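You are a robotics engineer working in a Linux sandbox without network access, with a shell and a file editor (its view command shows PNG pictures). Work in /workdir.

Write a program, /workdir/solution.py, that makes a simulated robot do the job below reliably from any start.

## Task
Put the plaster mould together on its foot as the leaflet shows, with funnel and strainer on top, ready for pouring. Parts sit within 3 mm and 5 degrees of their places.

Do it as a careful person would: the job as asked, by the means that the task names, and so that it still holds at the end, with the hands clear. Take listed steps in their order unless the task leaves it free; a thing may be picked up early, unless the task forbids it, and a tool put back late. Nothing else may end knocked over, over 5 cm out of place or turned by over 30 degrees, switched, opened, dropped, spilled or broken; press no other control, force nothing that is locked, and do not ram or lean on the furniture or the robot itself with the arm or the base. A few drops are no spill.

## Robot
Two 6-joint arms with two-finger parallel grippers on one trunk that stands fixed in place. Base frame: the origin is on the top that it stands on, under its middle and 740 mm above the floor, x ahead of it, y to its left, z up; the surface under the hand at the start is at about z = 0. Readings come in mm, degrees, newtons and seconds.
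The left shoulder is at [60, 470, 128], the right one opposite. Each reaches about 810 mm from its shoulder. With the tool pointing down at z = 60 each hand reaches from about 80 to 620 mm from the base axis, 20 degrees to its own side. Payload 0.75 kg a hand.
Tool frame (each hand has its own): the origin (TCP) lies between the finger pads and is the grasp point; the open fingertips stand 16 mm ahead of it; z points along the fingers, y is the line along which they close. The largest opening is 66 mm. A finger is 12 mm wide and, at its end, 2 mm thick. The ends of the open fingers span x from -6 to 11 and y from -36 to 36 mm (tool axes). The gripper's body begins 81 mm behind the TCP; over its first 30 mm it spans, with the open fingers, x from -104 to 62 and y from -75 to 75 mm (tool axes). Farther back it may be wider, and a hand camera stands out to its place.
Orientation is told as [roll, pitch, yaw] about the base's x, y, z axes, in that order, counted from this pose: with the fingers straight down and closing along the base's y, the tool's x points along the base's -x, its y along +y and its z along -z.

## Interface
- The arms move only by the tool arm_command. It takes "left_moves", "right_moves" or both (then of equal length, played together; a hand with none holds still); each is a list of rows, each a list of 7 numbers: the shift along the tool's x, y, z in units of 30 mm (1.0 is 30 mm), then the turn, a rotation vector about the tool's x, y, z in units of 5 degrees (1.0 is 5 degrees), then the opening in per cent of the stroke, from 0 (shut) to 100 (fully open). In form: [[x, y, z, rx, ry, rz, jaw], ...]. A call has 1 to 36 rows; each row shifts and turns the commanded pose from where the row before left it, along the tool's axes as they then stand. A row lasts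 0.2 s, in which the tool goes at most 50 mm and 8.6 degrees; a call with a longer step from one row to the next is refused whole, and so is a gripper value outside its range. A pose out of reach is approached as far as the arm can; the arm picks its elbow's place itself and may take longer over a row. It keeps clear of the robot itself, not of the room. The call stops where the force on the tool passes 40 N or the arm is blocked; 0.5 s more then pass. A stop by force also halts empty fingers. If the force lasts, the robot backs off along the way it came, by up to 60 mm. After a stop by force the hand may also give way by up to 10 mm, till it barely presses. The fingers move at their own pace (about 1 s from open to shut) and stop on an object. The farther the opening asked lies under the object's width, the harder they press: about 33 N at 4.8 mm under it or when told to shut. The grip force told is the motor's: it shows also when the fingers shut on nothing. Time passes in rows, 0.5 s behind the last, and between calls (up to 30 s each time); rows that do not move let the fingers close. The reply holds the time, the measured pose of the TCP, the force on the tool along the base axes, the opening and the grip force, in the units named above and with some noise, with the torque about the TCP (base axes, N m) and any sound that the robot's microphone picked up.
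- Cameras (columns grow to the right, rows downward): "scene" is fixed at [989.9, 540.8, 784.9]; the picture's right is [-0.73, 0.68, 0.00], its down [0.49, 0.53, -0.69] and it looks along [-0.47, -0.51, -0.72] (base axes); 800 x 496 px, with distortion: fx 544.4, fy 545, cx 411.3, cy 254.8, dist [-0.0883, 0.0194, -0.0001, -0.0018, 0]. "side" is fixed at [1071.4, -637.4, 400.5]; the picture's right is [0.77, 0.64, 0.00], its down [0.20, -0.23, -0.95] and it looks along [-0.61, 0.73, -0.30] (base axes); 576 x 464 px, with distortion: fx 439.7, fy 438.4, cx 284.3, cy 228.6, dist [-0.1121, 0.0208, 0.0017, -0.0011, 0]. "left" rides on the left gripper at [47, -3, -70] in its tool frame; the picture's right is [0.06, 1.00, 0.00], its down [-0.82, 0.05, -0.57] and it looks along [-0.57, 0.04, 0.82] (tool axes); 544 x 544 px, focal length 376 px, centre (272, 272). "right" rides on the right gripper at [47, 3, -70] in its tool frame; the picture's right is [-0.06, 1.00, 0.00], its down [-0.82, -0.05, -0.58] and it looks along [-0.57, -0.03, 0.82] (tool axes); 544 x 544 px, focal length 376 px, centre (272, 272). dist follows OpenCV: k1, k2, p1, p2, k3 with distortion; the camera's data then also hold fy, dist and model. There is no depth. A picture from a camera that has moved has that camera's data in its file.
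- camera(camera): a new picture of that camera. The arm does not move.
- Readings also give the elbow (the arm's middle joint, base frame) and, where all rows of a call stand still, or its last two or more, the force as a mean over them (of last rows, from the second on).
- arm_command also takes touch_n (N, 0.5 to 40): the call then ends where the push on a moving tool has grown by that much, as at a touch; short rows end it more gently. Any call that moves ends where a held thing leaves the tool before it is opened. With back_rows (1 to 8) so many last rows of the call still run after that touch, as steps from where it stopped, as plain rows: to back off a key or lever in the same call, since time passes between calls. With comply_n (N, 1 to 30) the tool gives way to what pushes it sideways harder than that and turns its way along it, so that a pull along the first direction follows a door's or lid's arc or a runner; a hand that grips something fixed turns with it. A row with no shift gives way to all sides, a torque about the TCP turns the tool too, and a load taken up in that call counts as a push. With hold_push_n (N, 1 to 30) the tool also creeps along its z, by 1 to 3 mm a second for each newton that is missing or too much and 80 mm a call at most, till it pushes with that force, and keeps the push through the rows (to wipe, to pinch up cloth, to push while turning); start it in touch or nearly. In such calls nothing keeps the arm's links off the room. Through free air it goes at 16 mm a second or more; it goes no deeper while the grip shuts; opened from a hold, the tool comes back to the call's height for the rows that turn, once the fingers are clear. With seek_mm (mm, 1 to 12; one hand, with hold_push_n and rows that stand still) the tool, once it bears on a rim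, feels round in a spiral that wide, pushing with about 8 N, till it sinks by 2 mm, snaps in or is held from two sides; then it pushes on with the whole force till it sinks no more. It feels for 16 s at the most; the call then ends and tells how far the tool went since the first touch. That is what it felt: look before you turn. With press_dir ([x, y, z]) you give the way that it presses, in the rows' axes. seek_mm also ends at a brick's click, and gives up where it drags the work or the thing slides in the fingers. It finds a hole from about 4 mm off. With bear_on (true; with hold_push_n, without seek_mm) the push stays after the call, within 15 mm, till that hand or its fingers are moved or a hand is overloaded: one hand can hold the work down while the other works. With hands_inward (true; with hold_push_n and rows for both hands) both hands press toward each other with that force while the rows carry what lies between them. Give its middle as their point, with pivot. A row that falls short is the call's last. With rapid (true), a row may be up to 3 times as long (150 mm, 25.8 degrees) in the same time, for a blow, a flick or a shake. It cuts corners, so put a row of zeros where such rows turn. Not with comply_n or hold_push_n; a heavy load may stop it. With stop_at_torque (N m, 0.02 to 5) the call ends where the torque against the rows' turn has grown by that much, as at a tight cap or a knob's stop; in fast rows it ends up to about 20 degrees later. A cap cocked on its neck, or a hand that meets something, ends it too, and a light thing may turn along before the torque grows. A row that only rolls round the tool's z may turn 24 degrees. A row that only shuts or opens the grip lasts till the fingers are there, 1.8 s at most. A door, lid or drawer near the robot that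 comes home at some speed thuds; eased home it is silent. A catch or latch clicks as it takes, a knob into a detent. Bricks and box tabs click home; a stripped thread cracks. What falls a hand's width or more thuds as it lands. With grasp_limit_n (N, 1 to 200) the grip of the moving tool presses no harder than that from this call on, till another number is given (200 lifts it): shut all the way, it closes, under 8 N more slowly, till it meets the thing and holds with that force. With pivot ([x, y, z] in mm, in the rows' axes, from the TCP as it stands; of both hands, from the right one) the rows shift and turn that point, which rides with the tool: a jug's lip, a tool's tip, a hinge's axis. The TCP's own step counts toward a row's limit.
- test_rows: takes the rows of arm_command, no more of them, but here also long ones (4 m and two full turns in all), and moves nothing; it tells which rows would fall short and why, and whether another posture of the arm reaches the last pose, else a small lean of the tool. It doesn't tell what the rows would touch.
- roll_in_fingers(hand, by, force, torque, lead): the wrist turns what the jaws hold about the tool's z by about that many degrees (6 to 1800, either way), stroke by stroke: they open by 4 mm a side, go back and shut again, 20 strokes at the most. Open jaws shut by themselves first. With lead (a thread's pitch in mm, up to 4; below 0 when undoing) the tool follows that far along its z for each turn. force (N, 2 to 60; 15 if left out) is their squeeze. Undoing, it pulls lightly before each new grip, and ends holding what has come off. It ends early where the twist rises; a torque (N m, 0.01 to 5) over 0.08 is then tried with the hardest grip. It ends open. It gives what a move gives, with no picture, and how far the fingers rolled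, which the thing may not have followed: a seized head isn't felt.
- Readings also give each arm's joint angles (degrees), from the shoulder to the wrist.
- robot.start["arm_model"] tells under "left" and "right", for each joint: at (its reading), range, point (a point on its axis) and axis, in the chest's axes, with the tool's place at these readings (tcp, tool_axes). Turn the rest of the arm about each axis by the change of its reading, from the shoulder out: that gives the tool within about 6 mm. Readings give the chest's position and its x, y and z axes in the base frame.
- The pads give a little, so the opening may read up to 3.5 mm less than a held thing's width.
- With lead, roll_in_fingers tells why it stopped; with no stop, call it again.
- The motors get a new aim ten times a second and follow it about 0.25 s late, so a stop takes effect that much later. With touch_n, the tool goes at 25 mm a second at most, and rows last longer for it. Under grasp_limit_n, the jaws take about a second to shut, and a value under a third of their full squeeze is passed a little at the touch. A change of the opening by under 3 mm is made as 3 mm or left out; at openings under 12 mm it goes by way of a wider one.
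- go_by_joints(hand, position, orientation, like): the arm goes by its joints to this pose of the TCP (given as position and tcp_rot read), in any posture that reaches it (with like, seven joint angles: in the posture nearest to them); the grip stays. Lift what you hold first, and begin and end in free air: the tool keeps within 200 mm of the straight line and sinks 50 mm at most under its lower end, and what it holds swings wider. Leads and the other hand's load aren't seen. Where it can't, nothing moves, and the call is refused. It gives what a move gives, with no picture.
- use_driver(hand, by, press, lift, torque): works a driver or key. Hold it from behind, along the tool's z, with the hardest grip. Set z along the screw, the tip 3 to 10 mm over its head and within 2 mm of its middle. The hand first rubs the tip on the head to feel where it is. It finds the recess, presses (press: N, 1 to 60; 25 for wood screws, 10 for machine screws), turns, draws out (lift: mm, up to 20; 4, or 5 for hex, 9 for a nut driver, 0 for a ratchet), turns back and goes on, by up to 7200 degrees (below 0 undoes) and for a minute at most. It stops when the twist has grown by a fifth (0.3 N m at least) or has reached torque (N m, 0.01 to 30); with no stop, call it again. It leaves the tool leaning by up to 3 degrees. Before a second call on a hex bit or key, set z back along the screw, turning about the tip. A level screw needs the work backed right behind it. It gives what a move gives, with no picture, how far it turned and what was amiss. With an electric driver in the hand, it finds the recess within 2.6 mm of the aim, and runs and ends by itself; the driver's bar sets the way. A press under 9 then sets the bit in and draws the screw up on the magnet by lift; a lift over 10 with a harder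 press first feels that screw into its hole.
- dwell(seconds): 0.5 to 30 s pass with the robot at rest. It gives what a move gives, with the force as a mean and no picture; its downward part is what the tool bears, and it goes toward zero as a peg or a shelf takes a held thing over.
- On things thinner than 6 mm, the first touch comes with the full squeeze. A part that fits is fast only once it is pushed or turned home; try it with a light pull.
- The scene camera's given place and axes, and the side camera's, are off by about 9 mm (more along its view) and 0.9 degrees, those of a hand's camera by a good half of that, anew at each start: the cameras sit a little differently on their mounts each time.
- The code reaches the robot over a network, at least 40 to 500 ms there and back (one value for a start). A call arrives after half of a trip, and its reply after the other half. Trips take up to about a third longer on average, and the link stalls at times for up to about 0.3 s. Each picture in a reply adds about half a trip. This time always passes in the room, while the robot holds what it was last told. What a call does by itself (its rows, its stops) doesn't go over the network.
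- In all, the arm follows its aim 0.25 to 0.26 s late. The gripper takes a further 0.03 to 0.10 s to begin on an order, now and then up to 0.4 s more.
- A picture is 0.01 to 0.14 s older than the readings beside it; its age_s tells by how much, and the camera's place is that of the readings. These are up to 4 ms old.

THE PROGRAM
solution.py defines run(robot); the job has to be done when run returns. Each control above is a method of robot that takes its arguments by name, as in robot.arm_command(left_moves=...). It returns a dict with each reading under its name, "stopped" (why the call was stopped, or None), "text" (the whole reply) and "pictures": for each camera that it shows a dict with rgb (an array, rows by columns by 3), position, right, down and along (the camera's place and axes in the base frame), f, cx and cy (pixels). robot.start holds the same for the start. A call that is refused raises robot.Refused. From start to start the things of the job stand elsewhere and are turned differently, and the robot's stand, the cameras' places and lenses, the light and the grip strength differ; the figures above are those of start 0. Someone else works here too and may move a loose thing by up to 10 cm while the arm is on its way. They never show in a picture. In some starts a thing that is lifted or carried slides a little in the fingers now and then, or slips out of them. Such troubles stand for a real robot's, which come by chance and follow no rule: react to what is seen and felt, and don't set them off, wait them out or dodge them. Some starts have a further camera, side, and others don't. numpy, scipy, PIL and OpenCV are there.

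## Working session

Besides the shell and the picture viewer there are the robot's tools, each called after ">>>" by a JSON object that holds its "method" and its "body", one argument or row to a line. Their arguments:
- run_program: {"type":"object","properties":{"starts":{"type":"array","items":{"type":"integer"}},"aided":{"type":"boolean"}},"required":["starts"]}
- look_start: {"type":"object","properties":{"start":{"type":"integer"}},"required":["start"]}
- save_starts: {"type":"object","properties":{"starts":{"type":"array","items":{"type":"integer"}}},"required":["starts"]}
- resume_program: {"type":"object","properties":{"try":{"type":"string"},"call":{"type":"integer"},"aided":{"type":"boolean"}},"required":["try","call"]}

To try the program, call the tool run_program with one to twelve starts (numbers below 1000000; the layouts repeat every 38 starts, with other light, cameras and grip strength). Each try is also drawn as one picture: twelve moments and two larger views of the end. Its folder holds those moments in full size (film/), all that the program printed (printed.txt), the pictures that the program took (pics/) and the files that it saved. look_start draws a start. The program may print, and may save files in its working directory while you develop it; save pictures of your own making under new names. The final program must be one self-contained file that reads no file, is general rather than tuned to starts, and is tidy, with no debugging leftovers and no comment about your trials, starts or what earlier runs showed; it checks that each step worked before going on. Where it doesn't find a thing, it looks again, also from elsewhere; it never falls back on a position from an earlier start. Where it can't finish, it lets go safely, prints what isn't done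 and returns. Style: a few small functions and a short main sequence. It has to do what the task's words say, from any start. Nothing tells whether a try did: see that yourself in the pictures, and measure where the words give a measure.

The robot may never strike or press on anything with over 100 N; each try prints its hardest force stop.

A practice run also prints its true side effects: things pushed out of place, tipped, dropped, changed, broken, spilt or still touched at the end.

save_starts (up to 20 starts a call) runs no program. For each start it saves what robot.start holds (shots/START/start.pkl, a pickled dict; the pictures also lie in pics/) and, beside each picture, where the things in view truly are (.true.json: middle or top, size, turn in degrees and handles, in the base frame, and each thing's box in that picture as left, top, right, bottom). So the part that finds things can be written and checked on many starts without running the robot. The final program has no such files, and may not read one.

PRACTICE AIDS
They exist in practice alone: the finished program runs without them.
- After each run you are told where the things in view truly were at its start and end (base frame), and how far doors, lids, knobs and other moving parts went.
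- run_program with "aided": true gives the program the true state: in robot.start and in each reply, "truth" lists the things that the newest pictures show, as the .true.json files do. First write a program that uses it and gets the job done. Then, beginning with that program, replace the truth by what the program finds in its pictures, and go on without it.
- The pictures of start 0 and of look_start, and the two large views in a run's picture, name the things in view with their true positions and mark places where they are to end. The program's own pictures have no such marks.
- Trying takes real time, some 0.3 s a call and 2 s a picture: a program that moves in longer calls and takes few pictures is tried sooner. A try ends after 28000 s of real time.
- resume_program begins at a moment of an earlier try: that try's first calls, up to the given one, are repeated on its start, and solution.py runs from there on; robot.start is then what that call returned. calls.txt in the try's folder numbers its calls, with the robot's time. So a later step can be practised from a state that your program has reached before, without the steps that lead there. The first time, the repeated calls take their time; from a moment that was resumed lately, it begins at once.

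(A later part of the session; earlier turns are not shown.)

```bash
cd /workdir && cat src/50_room.py src/70_skills.py
```

```text
# ---------------------------------------------------------------- keeping clear

HAND_BOXES = np.array([[(-104, -75, -135), (62, 75, -81)], [(30, -22, -95), (66, 22, -56)]], float)
HAND_CORNERS = np.array([np.where([k & 1, k & 2, k & 4], high, low) for low, high in HAND_BOXES for k in range(8)])


class Bench:
    """The two hands, the parts found so far, and those of them that are built into the mould."""

    def __init__(self, robot):
        self.robot, self.hands = robot, [Hand(robot, "left"), Hand(robot, "right")]
        self.hands[0].other, self.hands[1].other = self.hands[::-1]
        self.things, self.built, self.spots, self.boards, self.middle, self.lost = [], [], set(), set(), 0.0, None
        self.setbacks, self.chance = 0, np.random.default_rng(0)

    @property
    def foot(self):
        return self.built[0]

    @property
    def loose(self):
        return [thing for thing in self.things if thing not in self.built + [hand.load for hand in self.hands]]

    def forget(self, thing):
        """Drops a part that is no longer where it was thought to be, unless a hand has it."""
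        if thing in self.loose:
            self.things.remove(thing)
            self.lost = thing.pivot

    def whims(self, count):
        """Small random costs, which grow with the setbacks, so that what failed is done another way."""
        return self.chance.random(count) * min(1.5, 0.4 * self.setbacks)

    def obstacles(self, hand, skip=()):
        """Points to keep clear of, each followed by the room to leave round it: the leaflet, the
        parts and, if a hand is given, the other arm."""
        groups = [roomy([(LEAFLET_FRONT - 0.52 * z, self.middle + y, z) for z in range(0, 271, 30)
                         for y in np.linspace(-LEAFLET_HALF_WIDTH, LEAFLET_HALF_WIDTH, 15)], 0)]
        groups += [roomy(apply(thing.pose, thing.shape.sparse), 0) for thing in self.things
                   if thing not in skip and not (hand and thing is hand.load)]
        return np.vstack(groups + ([arm_points(hand.other, hand.other.pose)] if hand else []))


def roomy(points, room):
    return np.insert(np.array(points, float), 3, room, axis=1)


def arm_points(hand, pose):
    body = [(x, y, z) for x in np.linspace(-104, 62, 5) for y in np.linspace(-75, 75, 5) for z in (-81, -135)]
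    body += [(x, y, z) for x in (-25, 25) for y in (-45, 45) for z in (-45, -190)] + [(55, 0, -56)]
    forearm = np.linspace(hand.links(hand.joints(pose))[0], apply(pose, (0, 0, -HAND_LENGTH)), 8)
    return np.vstack([roomy(apply(pose, body), 12), roomy(apply(pose, fingertips(hand.width)), 0), roomy(forearm, 60)])


def fingertips(opening):
    return np.array([(x, side * (opening / 2 + 2), 16) for x in (-1.4, 8.6) for side in (-1, 1)])


def box_gap(points, low, high):
    return np.maximum(low - points, points - high).max(-1)


def rod_gap(points, starts, ends):
    ways, offsets = (ends - starts)[:, None], points - starts[:, None]
    share = np.clip((offsets * ways).sum(-1) / (ways ** 2).sum(-1), 0, 1)
    return norm(offsets - share[..., None] * ways, axis=-1)


def clearance(hand, joints, opening, obstacles):
    """For each posture, how far the arm, its gripper and its load stay from obstacles and boards."""
    elbows, poses = hand.links(joints)
    wrists, points = poses[:, :3, 3] - HAND_LENGTH * poses[:, :3, 2], obstacles[:, :3]
    local = (points - poses[:, None, :3, 3]) @ poses[:, :3, :3]
    x, back, out = local[..., 0], 16 - local[..., 2], abs(local[..., 1]) - np.reshape(opening, (-1, 1)) / 2
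    gaps = [np.max([-back, back - 100, -out, out - 2 - 0.45 * back, -1.4 - 0.36 * back - x, x - 8.6 - 0.25 * back], 0),
            box_gap(local, (-45, -45, -230), (45, 45, -81)), rod_gap(points, elbows, wrists) - 45]
    gaps += [box_gap(local, *box) for box in HAND_BOXES]
    if hand.load:
        hull = hand.load.shape.hull
        gaps.append(box_gap(apply(hand.grasp, local), hull.min(0), hull.max(0)))
    lowest = np.minimum((poses[:, 2, :3] @ HAND_CORNERS.T).min(1) + poses[:, 2, 3], wrists[:, 2] - 45)
    return np.minimum((np.min(gaps, 0) - obstacles[:, 3]).min(1), lowest - BOARD_TOP + 4)


def joint_margin(joints):
    return np.minimum(joints - JOINT_RANGE[0], JOINT_RANGE[1] - joints).min(-1)


def way_clearance(hand, corners, obstacles):
    """How far a way through these postures stays from everything, with more room asked in its middle."""
    counts = [int(abs(b - a).dot([1, 1, 0.8, 0.4, 0.4, 0.25]) / 3) + 2 for a, b in zip(corners, corners[1:])]
    joints = np.vstack([np.linspace(a, b, n) for a, b, n in zip(corners, corners[1:], counts)])
    gaps, poses = clearance(hand, joints, max(hand.width, 1), obstacles), hand.links(joints)[1]
    low = apply(inv(hand.grasp), hand.load.shape.sparse) if hand.load else fingertips(hand.width)
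    gaps = np.minimum(gaps, (poses[:, 2, :3] @ low.T).min(1) + poses[:, 2, 3] - BOARD_TOP + 4)
    from_ends = [gaps[end] - 3 + 0.12 * norm(poses[:, :3, 3] - poses[end, :3, 3], axis=1) for end in (0, -1)]
    return (gaps - np.minimum(np.minimum(*from_ends), 16)).min()


def ways(start, end, chance):
    """Ways from one posture to another, the plain ones first: straight, lifted, or roundabout."""
    lifts = [rise * np.array([0, -1 - fold, 2 * fold, 0, -fold, 0]) for rise in (4, 8, 13, 19, 27) for fold in (0, 0.8)]
    yield [start, end]
    for up in lifts:
        yield from ([start, start + up, end + up, end], [start, start + up, end], [start, end + up, end])
    for k in range(120):
        up = lifts[k % len(lifts)]
        yield [start, start + up, (start + end) / 2 + 1.5 * up + chance.normal(0, [18, 14, 14, 20, 20, 20]), end + up, end]


def travel(bench, hand, *goals):
    """Takes the hand to the first of the goals that a clear way leads to. The other hand makes
    room if it is in the way."""
    other = hand.other
    for last_chance in (bool(other.load) or np.allclose(goals[0], home(hand)), True):
        obstacles = bench.obstacles(hand)
        for end in hand.joints(np.array(goals)):
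            if clearance(hand, end[None], hand.width, arm_points(other, other.pose))[0] > (3 if last_chance else 10):
                for corners in ways(hand.posture, end, bench.chance):
                    if joint_margin(np.array(corners[1:])).min() > -5 and way_clearance(hand, corners, obstacles) >= 0:
                        return hand.swing(corners[1:])
        if last_chance:
            raise Trouble(f"no clear way for the {hand.side} arm")
        travel(bench, other, home(other))


def looking(hand, eye, target, roll=0, top=UP):
    """The tool pose with the camera at the eye and aimed at the target."""
    along = unit(np.subtract(target, eye))
    right = unit(np.cross(along, top))
    return make_pose(np.column_stack([right, np.cross(along, right), along]), eye) @ turn("z", roll) @ inv(hand.mount)


def overhead(hand, x, y):
    """The pose nearest to a place from which the camera looks down on it."""
    for back in range(0, 200, 25):
        eye = np.array([x - back, y + back * np.sign(hand.shoulder[1] - y), 410])
        for roll in (0, 15, -15, 30, -30):
            pose = looking(hand, eye, (x + 30, y, 0), roll, top=(1, 0, 0))
            if joint_margin(hand.joints(pose)) > 3:
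                return pose
    raise Trouble(f"the {hand.side} hand cannot look there")


def home(hand):
    return overhead(hand, 400, 0.8 * hand.shoulder[1])


def viewpoints(bench, hand, thing, tools):
    """The poses from which the hand's camera best sees a thing and the mould, while the other
    hand is at any of the tool poses."""
    centre = (thing.pivot + [*bench.foot.pivot[:2], thing.pivot[2] / 2]) / 2
    eyes = [apply(shift(*centre) @ turn("z", azimuth) @ turn("y", -rise), (distance, 0, 0))
            for azimuth in range(0, 360, 15) for rise, distance in ((22, 215), (35, 215), (48, 230), (30, 270))]
    poses = np.array([[looking(hand, eye, centre, roll) for roll in range(0, 360, 45)] for eye in eyes])
    joints = hand.joints(poses)
    obstacles = np.vstack([bench.obstacles(hand), roomy(apply(thing.pose, thing.shape.sparse), 25)]
                          + [arm_points(hand.other, tool) for tool in tools])
    ease = np.minimum(joint_margin(joints), 15) - 0.03 * abs(joints - hand.posture)[..., 3:].sum(-1)
    reachable = joint_margin(joints) > 3
    reachable[reachable] = clearance(hand, joints[reachable], FULL_OPENING, obstacles) > 20
    ease[~reachable] = -np.inf
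    view, options = copy.copy(hand.last_view), []
    for row in np.flatnonzero(reachable.any(1)):
        pose = poses[row, ease[row].argmax()]
        view.pose = pose @ hand.mount
        view.blockers = [Thing(Gripper(FULL_OPENING, 2), inv(hand.mount)), Thing(Gripper(35, 3), inv(view.pose) @ tools[0])]
        seen = [len(visible_edges(view, t, [thing, *bench.built], every=4)) for t in (thing, bench.foot)]
        steepness = np.clip(unit(eyes[row] - thing.pivot)[2], 0.1, 0.62)
        merit = seen[0] * seen[1] ** 0.3 * steepness * (60 + ease[row].max()) / norm(eyes[row] - centre)
        options.append((merit / (1 + bench.whims(1)[0]), pose))
    if not options:
        raise Trouble(f"the {hand.side} hand has nowhere to look from")
    return [pose for _, pose in sorted(options, key=lambda option: -option[0])[:8]]


# ---------------------------------------------------------------- taking and placing

def holds(hand):
    return hand.width > 0.5 * hand.grip.width


def check_hold(hand):
    if not holds(hand):
        raise Trouble(f"the {hand.load.shape.name} is not in the fingers")


def close_in(bench, hand, thing, grip):
    """Brings the open fingers round a thing, under the hand's own camera."""
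    hand.opening = FULL_OPENING
    travel(bench, hand, thing.pose @ grip.pose @ shift(z=-STAND_OFF))
    for reach, stage in ((25, grip.lead_in), (8, grip.pose), (3, grip.pose), (3, grip.pose)):
        if not sight(bench, hand.view(), thing, reach):
            bench.forget(thing)
            raise Trouble(f"the {thing.shape.name} is not where it was")
        if np.isinf(grip_costs(hand, thing.shape, [[thing.pose]], [grip], surroundings(bench, thing, hand), 6)):
            raise Trouble(f"the {thing.shape.name} does not lie as it seemed")
        if norm((thing.pose @ grip.pose - hand.pose)[:3, 3]) < 2:
            break
        hand.opening = grip.opening if stage is grip.pose else FULL_OPENING
        hand.settle(thing.pose @ stage)


def take(bench, hand, thing, grip):
    """Grips a thing and lifts it, or takes it over from the other hand."""
    close_in(bench, hand, thing, grip)
    grasp = inv(thing.pose) @ hand.pose @ inv(grip.pose) @ grip.held
    hand.set_opening(0)
    hand.load, hand.grip, hand.grasp = thing, grip, grasp
    check_hold(hand)
    if hand.other.load is thing:
        let_go(hand.other)
    else:
        hand.slide(shift(z=LIFT if grip.held is grip.pose else 3 * LIFT) @ hand.pose)
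    check_hold(hand)
    see_hold(bench, hand, hand.view(), *((5, 4) if grip.held is grip.pose else (15, 12)))


def let_go(hand):
    hand.set_opening(min(hand.width + 14, FULL_OPENING))
    hand.load = None
    hand.slide(hand.pose @ shift(z=-STAND_OFF), pace=8)


def set_down(bench, hand, path):
    """Stands the load on the table, lowering it till the arm no longer follows."""
    travel(bench, hand, path[0] @ hand.grasp)
    check_hold(hand)
    see_hold(bench, hand, hand.view(), 8)
    hand.settle(shift(z=11) @ path[-1] @ hand.grasp, 2)
    for height in range(3, -22, -4):
        tool = shift(z=height) @ path[-1] @ hand.grasp
        hand.slide(tool, pace=3, free=False)
        if hand.pose[2, 3] > tool[2, 3] + 5:
            break
    let_go(hand)


def shove(bench, thing, route):
    """Pushes a lying wall along the table, with two fingertips at its side."""
    hand = route.hand
    close_in(bench, hand, thing, route.grip)
    hand.follow(hand.joints(route.path @ inv(route.path[0]) @ thing.pose @ route.grip.pose), free=False)
    hand.slide(hand.pose @ shift(z=-STAND_OFF))
    bench.forget(thing)


def miss(thing, goal):
    """How far a part is from the goal, in the goal's axes: mm at its middle, then degrees."""
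    step = step_between(np.eye(4), inv(goal) @ thing.pose, thing.shape.middle)
    if not thing.shape.spin:
        step[3:] = np.degrees(np.cross(UP, (inv(goal) @ thing.pose)[:3, 2]))
    return step


def steer(bench, hand, goal, within):
    """Brings the load to a pose in free air, under the other hand's camera."""
    for attempt in range(7):
        if joint_margin(hand.joints(goal @ hand.grasp)) < -6:
            break
        hand.settle(goal @ hand.grasp)
        check_hold(hand)
        watch(bench, hand, 6)
        if norm(miss(hand.load, goal) * [1, 1, 0.3, 0.7, 0.7, 0.6]) < within + 0.15 * attempt:
            return
    raise Trouble(f"the {hand.load.shape.name} cannot be brought over its seat")


def lower_in(bench, hand, seat, depth):
    """Lowers the load into its seat, which holds it once it is within depth of the bottom. Where it
    comes down off centre or is caught on the rim, it is raised a little and centred anew."""
    push, lead = 1.0, np.zeros(2)
    for attempt in range(6):
        hand.slide(seat @ shift(*lead, -push) @ hand.grasp, pace=3, free=False)
        check_hold(hand)
        watch(bench, hand, 6)
        off = miss(hand.load, seat)
        centred = norm(off[:2]) < 1.6 + 0.3 * attempt and norm(off[3:]) < 2.5 + 0.5 * attempt
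        if centred and off[2] < (min(2.5, depth) if attempt < 3 else depth):
            return
        if centred and off[2] < max(depth, 5):
            push = min(push + min(off[2], 4), 9)
        else:
            push, lead = min(push + 1, 4), np.clip(lead - 0.5 * off[:2], -1.5, 1.5)
            steer(bench, hand, shift(z=off[2] + 4) @ seat, 1.4)
    raise Trouble(f"the {hand.load.shape.name} does not go into its seat")


def fit_in(bench, hand, path, step):
    """Brings the load along the path into its seat while the other hand watches, and lets go."""
    thing, seat = hand.load, path[-1]
    tools = [pose @ hand.grasp for pose in (path[-2], path[0], seat)] + [seat @ hand.grasp @ shift(z=-STAND_OFF)]
    if norm(miss(thing, seat)[:2]) < 10 and norm(miss(thing, seat)[3:]) < 25:
        path = [thing.pose, *path[-2:]]
    else:
        travel(bench, hand, path[0] @ hand.grasp)
    hand.other.opening = FULL_OPENING
    travel(bench, hand.other, *viewpoints(bench, hand.other, Thing(thing.shape, path[-2]), tools))
    locate(bench, hand.other, 25)
    check_hold(hand)
    watch(bench, hand, 20)
    for pose in path[1:-1]:
        steer(bench, hand, pose, 1.4 if pose is path[-2] else 2.6)
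    drop = drops(bench, [hand.grip], seat)[0]
    lower_in(bench, hand, shift(z=drop) @ seat, step.depth - drop)
    thing.step = step
    bench.built.append(thing)
    let_go(hand)
    thing.pose = shift(z=seat[2, 3] - thing.pose[2, 3]) @ thing.pose


def back_off(bench, hand):
    """Frees a hand from where trouble left it. A load is lifted, or forgotten if it is gone."""
    hand.set_opening(hand.opening)
    if hand.load and not holds(hand):
        thing, hand.load = hand.load, None
        bench.forget(thing)
    if hand.load:
        if hand.pose[2, 3] < 240:
            hand.slide(shift(z=LIFT) @ hand.pose, free=False)
        see_hold(bench, hand, hand.view(), 10)
    elif hand.opening < FULL_OPENING or clearance(hand, hand.posture[None], hand.width, bench.obstacles(hand))[0] < 12:
        let_go(hand)
        hand.opening = FULL_OPENING
```

```bash
cd /workdir && cat src/60_look.py src/10_math.py src/20_shapes.py
```

```text
# ---------------------------------------------------------------- looking

PARTS = {FOOT: 1, WALL: 3, HOOP: 1, COLLAR: 1, FUNNEL: 1, STRAINER: 1}


class MouldAstray(Trouble):
    """The mould does not show where it should."""


class NotFound(Trouble):
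    """A search of the whole table was in vain."""


def lacking(things):
    return [shape for shape, count in PARTS.items() if sum(thing.shape is shape for thing in things) < count]


def standing(thing):
    """Where a thing that stands on either end is bound to be: level, on the table or a board."""
    axis = thing.pose[:3, 2] * np.sign(thing.pose[2, 2])
    level = nudged(thing.pose, np.r_[0, 0, 0, np.degrees(np.cross(axis, UP))], thing.pivot)
    return shift(z=(0 if thing.shape is FOOT else 7) - apply(level, thing.shape.hull)[:, 2].min()) @ level


def level_by(hand, view, found):
    """Learns the hand's error from those of the things found that stand upright."""
    level = [thing for thing in found if thing.shape not in (HOOP, STRAINER) and abs(thing.pose[2, 2]) > 0.99]
    if level:
        for thing in found:
            thing.doubt = doubt(30, 30, 1 if thing.shape is FOOT else 4, 0.3, 0.3, 8) if thing in level else loose(thing.shape, 30)
        priors = [view.pose] + [standing(thing) if thing in level else thing.pose for thing in found]
        view.doubt_left = adjust([view], found, (3, 3, 2, 2), [view, *found], priors)
        hand.learn(view)


def survey_view(bench, hand):
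    """Finds anew all loose parts that the hand has in plain view."""
    view = hand.view()
    placed = bench.built and view.shows(view.project(bench.foot.pivot), 60) and take_bearings(bench, hand, view, 45)
    mark_colours(view, bench.middle)
    known = [thing for thing in bench.things if thing not in bench.loose]
    found = find_parts(view, lacking(known), known)
    if not placed:
        level_by(hand, view, found)
    bench.things = known + [old for old in bench.loose if not in_plain_view(view, old)
                            and all(norm(old.pivot - new.pivot) > 30 for new in found)]
    for thing in sorted(found, key=lambda thing: thing.score):
        if thing.shape not in lacking(bench.things):
            alike = [old for old in bench.loose if old.shape is thing.shape]
            bench.things.remove(min(alike, key=lambda old: norm(old.pivot - thing.pivot) + 1000 * (old in found)))
        bench.things.append(thing)
    bench.spots |= bare_spots(view)
    bench.boards = board_spots(view, bench.boards)


def look_down(bench, hand, x, y):
    hand.opening = FULL_OPENING
    travel(bench, hand, *(overhead(hand, x + dx, y + dy) for dx, dy in ((0, 0), (-40, 0), (0, 50), (0, -50))))
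    survey_view(bench, hand)


def find_foot(bench):
    """Finds the foot, by which both hands take their bearings from then on."""
    for x, y in [(x, y) for x in (400, 330, 480) for y in (-20, 60, -120, 160)]:
        hand = bench.hands[y < 0]
        look_down(bench, hand, x, y)
        bench.things = [thing for thing in bench.things if thing.shape is FOOT]
        if bench.things:
            bench.built = list(bench.things)
            bench.foot.pose, bench.middle = shift(*bench.foot.pose[:2, 3]), bench.foot.pose[1, 3]
            locate(bench, hand, 12)
            look_down(bench, hand.other, 400, bench.middle + 0.1 * hand.other.shoulder[1])
            return
    raise NotFound("the foot is not to be found")


def find_mould(bench):
    """Looks for the mould from above, in case it has been moved."""
    hand = min(bench.hands, key=lambda hand: (bool(hand.load), norm(hand.shoulder - bench.foot.pivot)))
    x, y = bench.foot.pivot[:2]
    travel(bench, hand.other, home(hand.other))
    travel(bench, hand, *(overhead(hand, x - 70, y + share * hand.shoulder[1]) for share in (0.05, 0.15, 0.3)))
    view = hand.view()
    view.doubt = doubt(60, 60, 4, 0.3, 0.3, 0.3)
    if track(view, bench.built, view, 115, bench.things) < 0.4:
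        raise MouldAstray("the mould is not to be found")
    for thing in bench.built:
        thing.pose = shift(*(view.expected - view.pose)[:2, 3]) @ thing.pose


def survey(bench, wanted):
    """Looks down from place after place, the nearest to a lost part first, while parts are missing.
    Only for the wanted shape does it search the whole table."""
    stations = [(400, bench.middle + y) for y in (290, -290, 420, -420, 150, -150)]
    if bench.lost is not None:
        stations = [bench.lost[:2] + offset for offset in ((-50, 0), (30, 0), (-110, 0), (-30, 110), (-30, -110))] + stations
    stations += [(x, y) for x in (330, 480) for y in (-500, -360, -220, -80, 80, 220, 360, 500)]
    for count, (x, y) in enumerate(stations):
        at_hand = any(thing.shape is wanted for thing in bench.loose)
        if not lacking(bench.things) or at_hand and count >= 4:
            bench.lost = None
            return
        look_down(bench, bench.hands[int(y < 0)], x, y)
    raise NotFound(f"no {wanted.name} is to be found")


def sight(bench, view, thing, reach, lean=None):
    """Finds a thing anew in a view, up to reach mm from where it is thought to be."""
    before = thing.pose
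    thing.doubt = loose(thing.shape, reach) if lean is None else doubt(reach, reach, reach, lean, lean, lean)
    if track(view, [thing], thing, reach, bench.things) < 0.45:
        thing.pose = before
        return False
    return True


def take_bearings(bench, hand, view, reach):
    """Places a view by the mould in it, and learns the hand's error from that. Tells whether it did."""
    if track(view, bench.built, view, reach, bench.things) < 0.35:
        view.pose = view.expected
        return False
    hand.learn(view)
    return True


def locate(bench, hand, reach):
    """A view from the hand, placed by the mould in it."""
    view = hand.view()
    if not take_bearings(bench, hand, view, reach):
        raise MouldAstray("the mould is not where it was")
    return view


def see_hold(bench, hand, view, reach, lean=4):
    """Corrects how the load sits in the hand by a view of it. Tells whether it was seen."""
    seen = sight(bench, view, hand.load, reach, lean) or sight(bench, view, hand.load, 30, 10)
    hand.grasp = inv(hand.load.pose) @ hand.pose
    return seen


def measure(bench, unsettled):
    """Fits the mould's parts to the last view from each hand. All but the unsettled ones are known
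    to lie level in their seats."""
    views = [hand.last_view for hand in bench.hands]
    parts = [thing for thing in bench.built[1:] if thing not in unsettled] + unsettled
    for thing in parts:
        thing.doubt = doubt(2, 2, 2, 2, 2, 2) if thing in unsettled else doubt(1.3, 1.3, 0.3, 0.2, 0.2, 1.5)
    priors = [view.pose for view in views] + [place_of(bench, thing) for thing in parts]
    adjust(views, [bench.foot, *parts], (9, 7, 5, 4, 3, 2, 2), views + parts, priors, others=bench.things)


def watch(bench, hand, reach):
    """Lets the other hand see where the hand's load truly is. The strainer has much play in its
    seat, so both hands look at that."""
    if not see_hold(bench, hand, locate(bench, hand.other, 3), reach, 3):
        raise Trouble(f"the {hand.load.shape.name} is not seen in the hand")
    if hand.load.shape is STRAINER:
        view = hand.view()
        if track(view, [*bench.built, hand.load], view, 8) > 0.35:
            measure(bench, [hand.load])
            hand.grasp = inv(hand.load.pose) @ hand.pose


"""Puts the plaster vase mould together on its foot, in the order of its leaflet.

Parts are found by fitting their edges to pictures. One hand carries a part while the
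other hand's camera watches and steers it into place. Units: mm, degrees, newtons.
"""
import copy
from collections import namedtuple

import cv2
import numpy as np
from scipy.linalg import block_diag
from scipy.spatial.transform import Rotation

# ---------------------------------------------------------------- poses

UP = np.array([0.0, 0.0, 1.0])
inv = np.linalg.inv
norm = np.linalg.norm


def shift(x=0.0, y=0.0, z=0.0):
    pose = np.eye(4)
    pose[:3, 3] = x, y, z
    return pose


def turn(axis, degrees):
    i, j = {"x": (1, 2), "y": (2, 0), "z": (0, 1)}[axis]
    pose = np.eye(4)
    pose[i, i] = pose[j, j] = np.cos(np.radians(degrees))
    pose[j, i] = np.sin(np.radians(degrees))
    pose[i, j] = -pose[j, i]
    return pose


def make_pose(axes, position):
    pose = shift(*position)
    pose[:3, :3] = axes
    return pose


def rotation(vector):
    return cv2.Rodrigues(np.radians(np.asarray(vector, float)))[0]


def rotation_vector(axes):
    return Rotation.from_matrix(axes[:3, :3]).as_rotvec(degrees=True)


def apply(pose, points):
    return np.asarray(points, float) @ pose[:3, :3].T + pose[:3, 3]


def nudged(pose, step, pivot):
    """The pose shifted by step[:3] and turned about the pivot by the rotation vector step[3:]."""
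    axes = rotation(step[3:])
    return make_pose(axes @ pose[:3, :3], axes @ (pose[:3, 3] - pivot) + pivot + step[:3])


def step_between(start, end, pivot):
    """The step with which nudged() turns start into end."""
    motion = end @ inv(start)
    return np.r_[apply(motion, pivot) - pivot, rotation_vector(motion)]


def doubt(*deviations):
    """The covariance of independent errors of these sizes."""
    return np.diag(np.square(deviations, dtype=float))


def unit(vector):
    return vector / (norm(vector, axis=-1, keepdims=True) + 1e-12)


def bearing(vector):
    return np.degrees(np.arctan2(vector[1], vector[0]))


def wrap(degrees, period=360):
    return (degrees + period / 2) % period - period / 2


def tilt_of(pose):
    return np.degrees(np.arccos(np.clip(pose[2, 2], -1, 1)))


# ---------------------------------------------------------------- shapes of the parts

def line(start, end, spacing=2.5):
    """Points along an edge, each followed by the edge's direction."""
    start, end = np.array(start, float), np.array(end, float)
    count = max(1, round(norm(end - start) / spacing))
    points = start + (end - start) * (np.arange(count)[:, None] + 0.5) / count
    return np.hstack([points, np.tile(unit(end - start), (count, 1))])


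def ring(radius, z, half_angle):
    count = round(np.radians(2 * half_angle) * radius / 2.5)
    angle = np.radians(half_angle) * ((2 * np.arange(count) + 1) / count - 1)
    cos, sin = np.cos(angle), np.sin(angle)
    return np.column_stack([radius * cos, radius * sin, z + 0 * cos, -sin, cos, 0 * cos])


def box_edges(low, high):
    corners = [np.where([k & 1, k & 2, k & 4], high, low) for k in range(8)]
    return [line(corners[k], corners[k | bit]) for k in range(8) for bit in (1, 2, 4) if not k & bit]


class Shape:
    """A turned part: its (radius, height) profile, the corners of it that show as rings, and
    the stretches of it that show as an outline. Lugs and handles are boxes."""

    def __init__(self, name, colour, profile, rings, sides, boxes=(), lines=(), half_angle=180, spin=0, rests=(0,)):
        self.name, self.colour, self.half_angle, self.spin = name, colour, half_angle, spin
        self.profile, self.sides, self.boxes = np.array(profile, float), sides, np.array(boxes, float)
        self.fixed_edges = np.vstack([ring(*profile[i], half_angle) for i in rings] + list(lines)
                                     + [edge for box in boxes for edge in box_edges(*box)])
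        rims = [ring(r, z, half_angle)[:, :3] for r, z in profile if r > 1]
        self.hull = np.vstack(rims + [self.fixed_edges[:, :3]])
        outline = np.vstack([line((*a, 0), (*b, 0))[:, :2] for a, b in zip(profile, profile[1:] + profile[:1])])
        self.skin = np.vstack([ring(r, z, half_angle)[:, :3] for r, z in outline if r > 1]
                              + [np.mgrid[[slice(a, b, 2) for a, b in zip(*box)]].reshape(3, -1).T for box in boxes])
        self.sparse = self.hull[np.unique(np.round(self.hull / 19), axis=0, return_index=True)[1]]
        self.middle = (self.hull.min(0) + self.hull.max(0)) / 2
        self.radius = norm(self.hull - self.middle, axis=1).max()
        self.rests = [self.grounded(turn("y", angle)) for angle in rests]
        section = np.zeros((400, 300), np.uint8)
        cv2.fillPoly(section, [np.round((self.profile + [0, 2]) * 64).astype(np.int32)], 1, shift=4)
        self.depth = cv2.distanceTransform(section, cv2.DIST_L2, 3) / 4

    def grounded(self, pose):
        """The pose shifted so that the part touches the table, with its middle over the origin."""
        return shift(*-np.r_[apply(pose, self.middle)[:2], apply(pose, self.hull)[:, 2].min()]) @ pose

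    def contains(self, points):
        x, y, z = np.moveaxis(points, -1, 0)
        radius = np.hypot(x, y)
        rows, columns = np.clip(z * 4 + 8.5, 0, 399).astype(int), np.minimum(radius * 4 + 0.5, 299).astype(int)
        inside = self.depth[rows, columns] > 0.45
        if self.half_angle < 180:
            key = np.maximum(0, 3.1 - 0.8 * abs(radius - KEY_RADIUS))
            inside &= 0.866 * x - 0.5 * abs(y) > 0.45 - np.sign(y) * key
        for low, high in self.boxes:
            inside |= ((points > low + 0.3) & (points < high - 0.3)).all(-1)
        return inside

    def edges(self, eye):
        """The fixed edges, and the outline of the round faces as seen from the eye."""
        found = [self.fixed_edges]
        for i in self.sides:
            (r0, z0), (r1, z1) = self.profile[i], self.profile[i + 1]
            cos = (r0 - (r1 - r0) / (z1 - z0) * (z0 - eye[2])) / max(np.hypot(eye[0], eye[1]), 1e-6)
            for sign in (-1, 1) if abs(cos) < 1 else ():
                angle = wrap(bearing(eye) + sign * np.degrees(np.arccos(cos)))
                if abs(angle) < self.half_angle:
                    found.append(line(*apply(turn("z", angle), [(r0, 0, z0), (r1, 0, z1)])))
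        return np.vstack(found)


KEY_RADIUS = 40.8
WALL_PROFILE = [(50.85, 0), (50.85, 66.2), (46.87, 66.2), (46.87, 88.1), (44.85, 90.1), (23.2, 90.1), (20.9, 88),
                (20.9, 83.1), (16.4, 83.1), (16.3, 76), (17.5, 70), (20.3, 62), (24.3, 55), (28.3, 48),
                (31, 42), (32.1, 36), (31.7, 30), (30.3, 22), (27.9, 15), (23.3, 7), (17.7, 0)]


def wall_face_edges(side, key_width):
    """The edges of one joint face of a wall: its groove (side -1) or its tongue (side 1)."""
    def at(radius, z, height=0.0):
        return apply(turn("z", 60 * side), (radius, height - 0.15 * side, z))

    inner, outer = KEY_RADIUS - key_width, KEY_RADIUS + key_width
    outline = WALL_PROFILE[:4], [(inner, 90)] + WALL_PROFILE[5:] + [(inner, 0), (inner, 90)]
    edges = [line(at(*a), at(*b)) for chain in outline for a, b in zip(chain, chain[1:])]
    edges += [line(at(KEY_RADIUS, 0, 3.1), at(KEY_RADIUS, 90, 3.1)), line(at(outer, 0), at(outer, 66))]
    return edges + [line(at(r, z), at(KEY_RADIUS, z, 3.1)) for r in (inner, outer) for z in (0, 90)]


FOOT = Shape("foot", "pale", [(0, 0), (64.4, 0), (65.9, 1.7), (65.9, 27.9), (64.2, 30.2), (53.85, 30), (51.8, 28),
                              (51.8, 20.1), (0, 20.1)], rings=[2, 3, 4, 5, 6, 7], sides=[2])
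WALL = Shape("wall", "pale", WALL_PROFILE, rings=[0, 1, 2, 3, 4, 5, 8, 20], sides=[0, 2], half_angle=59.8,
             lines=wall_face_edges(-1, 4.2) + wall_face_edges(1, 3.8), spin=360, rests=(0, 90, -90))
HOOP = Shape("hoop", "red", [(48.1, 0.1), (50.33, 0.1), (50.33, 18.1), (48.1, 18)], rings=[0, 1, 2, 3], sides=[1],
             boxes=[((50.2, -6.2, 2), (72.6, 6.2, 16.5)), ((-72.6, -6.2, 2), (-50.2, 6.2, 16.5))], spin=180)
COLLAR = Shape("collar", "pale", [(14.3, 0), (19.3, 0), (20, 6.7), (28.9, 6.7), (28.9, 29.7), (28.35, 31), (15.5, 30.9),
                                  (14.3, 29.5)], rings=[0, 1, 3, 4, 5, 6], sides=[3], rests=(0, 90, 180))
FUNNEL = Shape("funnel", "blue", [(9.55, 0), (11.8, 0), (13.2, 4), (13.2, 19.8), (20.6, 19.8), (40.55, 49.3), (40.6, 64),
                                  (37.5, 64.1), (37.5, 51), (18.5, 23), (9.55, 22)],
               rings=[0, 1, 3, 4, 5, 6, 7], sides=[1, 2, 4, 5], rests=(180, 59))
STRAINER = Shape("strainer", "pale", [(0, 0), (34.75, 0), (34.75, 11), (43.08, 11), (43.08, 14), (32.38, 14),
                                      (31.9, 1.15), (0, 1.15)], rings=[1, 3, 4, 5, 6], sides=[1], spin=360,
                 boxes=[((42.9, -5.9, 13.2), (92, 5.9, 21))], rests=(0, 175))


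class Gripper:
    """The room that a gripper takes at some opening, in its tool frame."""
    middle, radius = np.array([0.0, 0.0, -70.0]), 150.0

    def __init__(self, width, margin):
        self.width, self.margin = width, margin

    def contains(self, points):
        x, y, z = np.moveaxis(points, -1, 0)
        back, out, margin = 16 - z, abs(y) - self.width / 2, self.margin
        finger = ((back > -margin) & (back < 100) & (out > -margin) & (out < np.minimum(2 + 0.45 * back, 34) + margin)
                  & (x > -1.4 - 0.36 * back - margin) & (x < np.minimum(8.7 + 0.21 * back, 22) + margin))
        knuckle = (z < -30) & (z > -85) & (out > -margin) & (out < 34 + margin) & (x > 0) & (x < 24 + margin)
        body = (z < -78) & (abs(y) < np.where(z > -112, 70, 35)) & (abs(x + 5) < 35)
        return finger | knuckle | body


class Thing:
    """A shape at a pose. Its doubt, a covariance, tells by what step that pose may be off."""

    def __init__(self, shape, pose, doubt=None):
        self.shape, self.pose, self.doubt = shape, pose, doubt
        self.score, self.seen, self.step = 0.0, 0, None

    @property
    def pivot(self):
        return apply(self.pose, self.shape.middle)
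```

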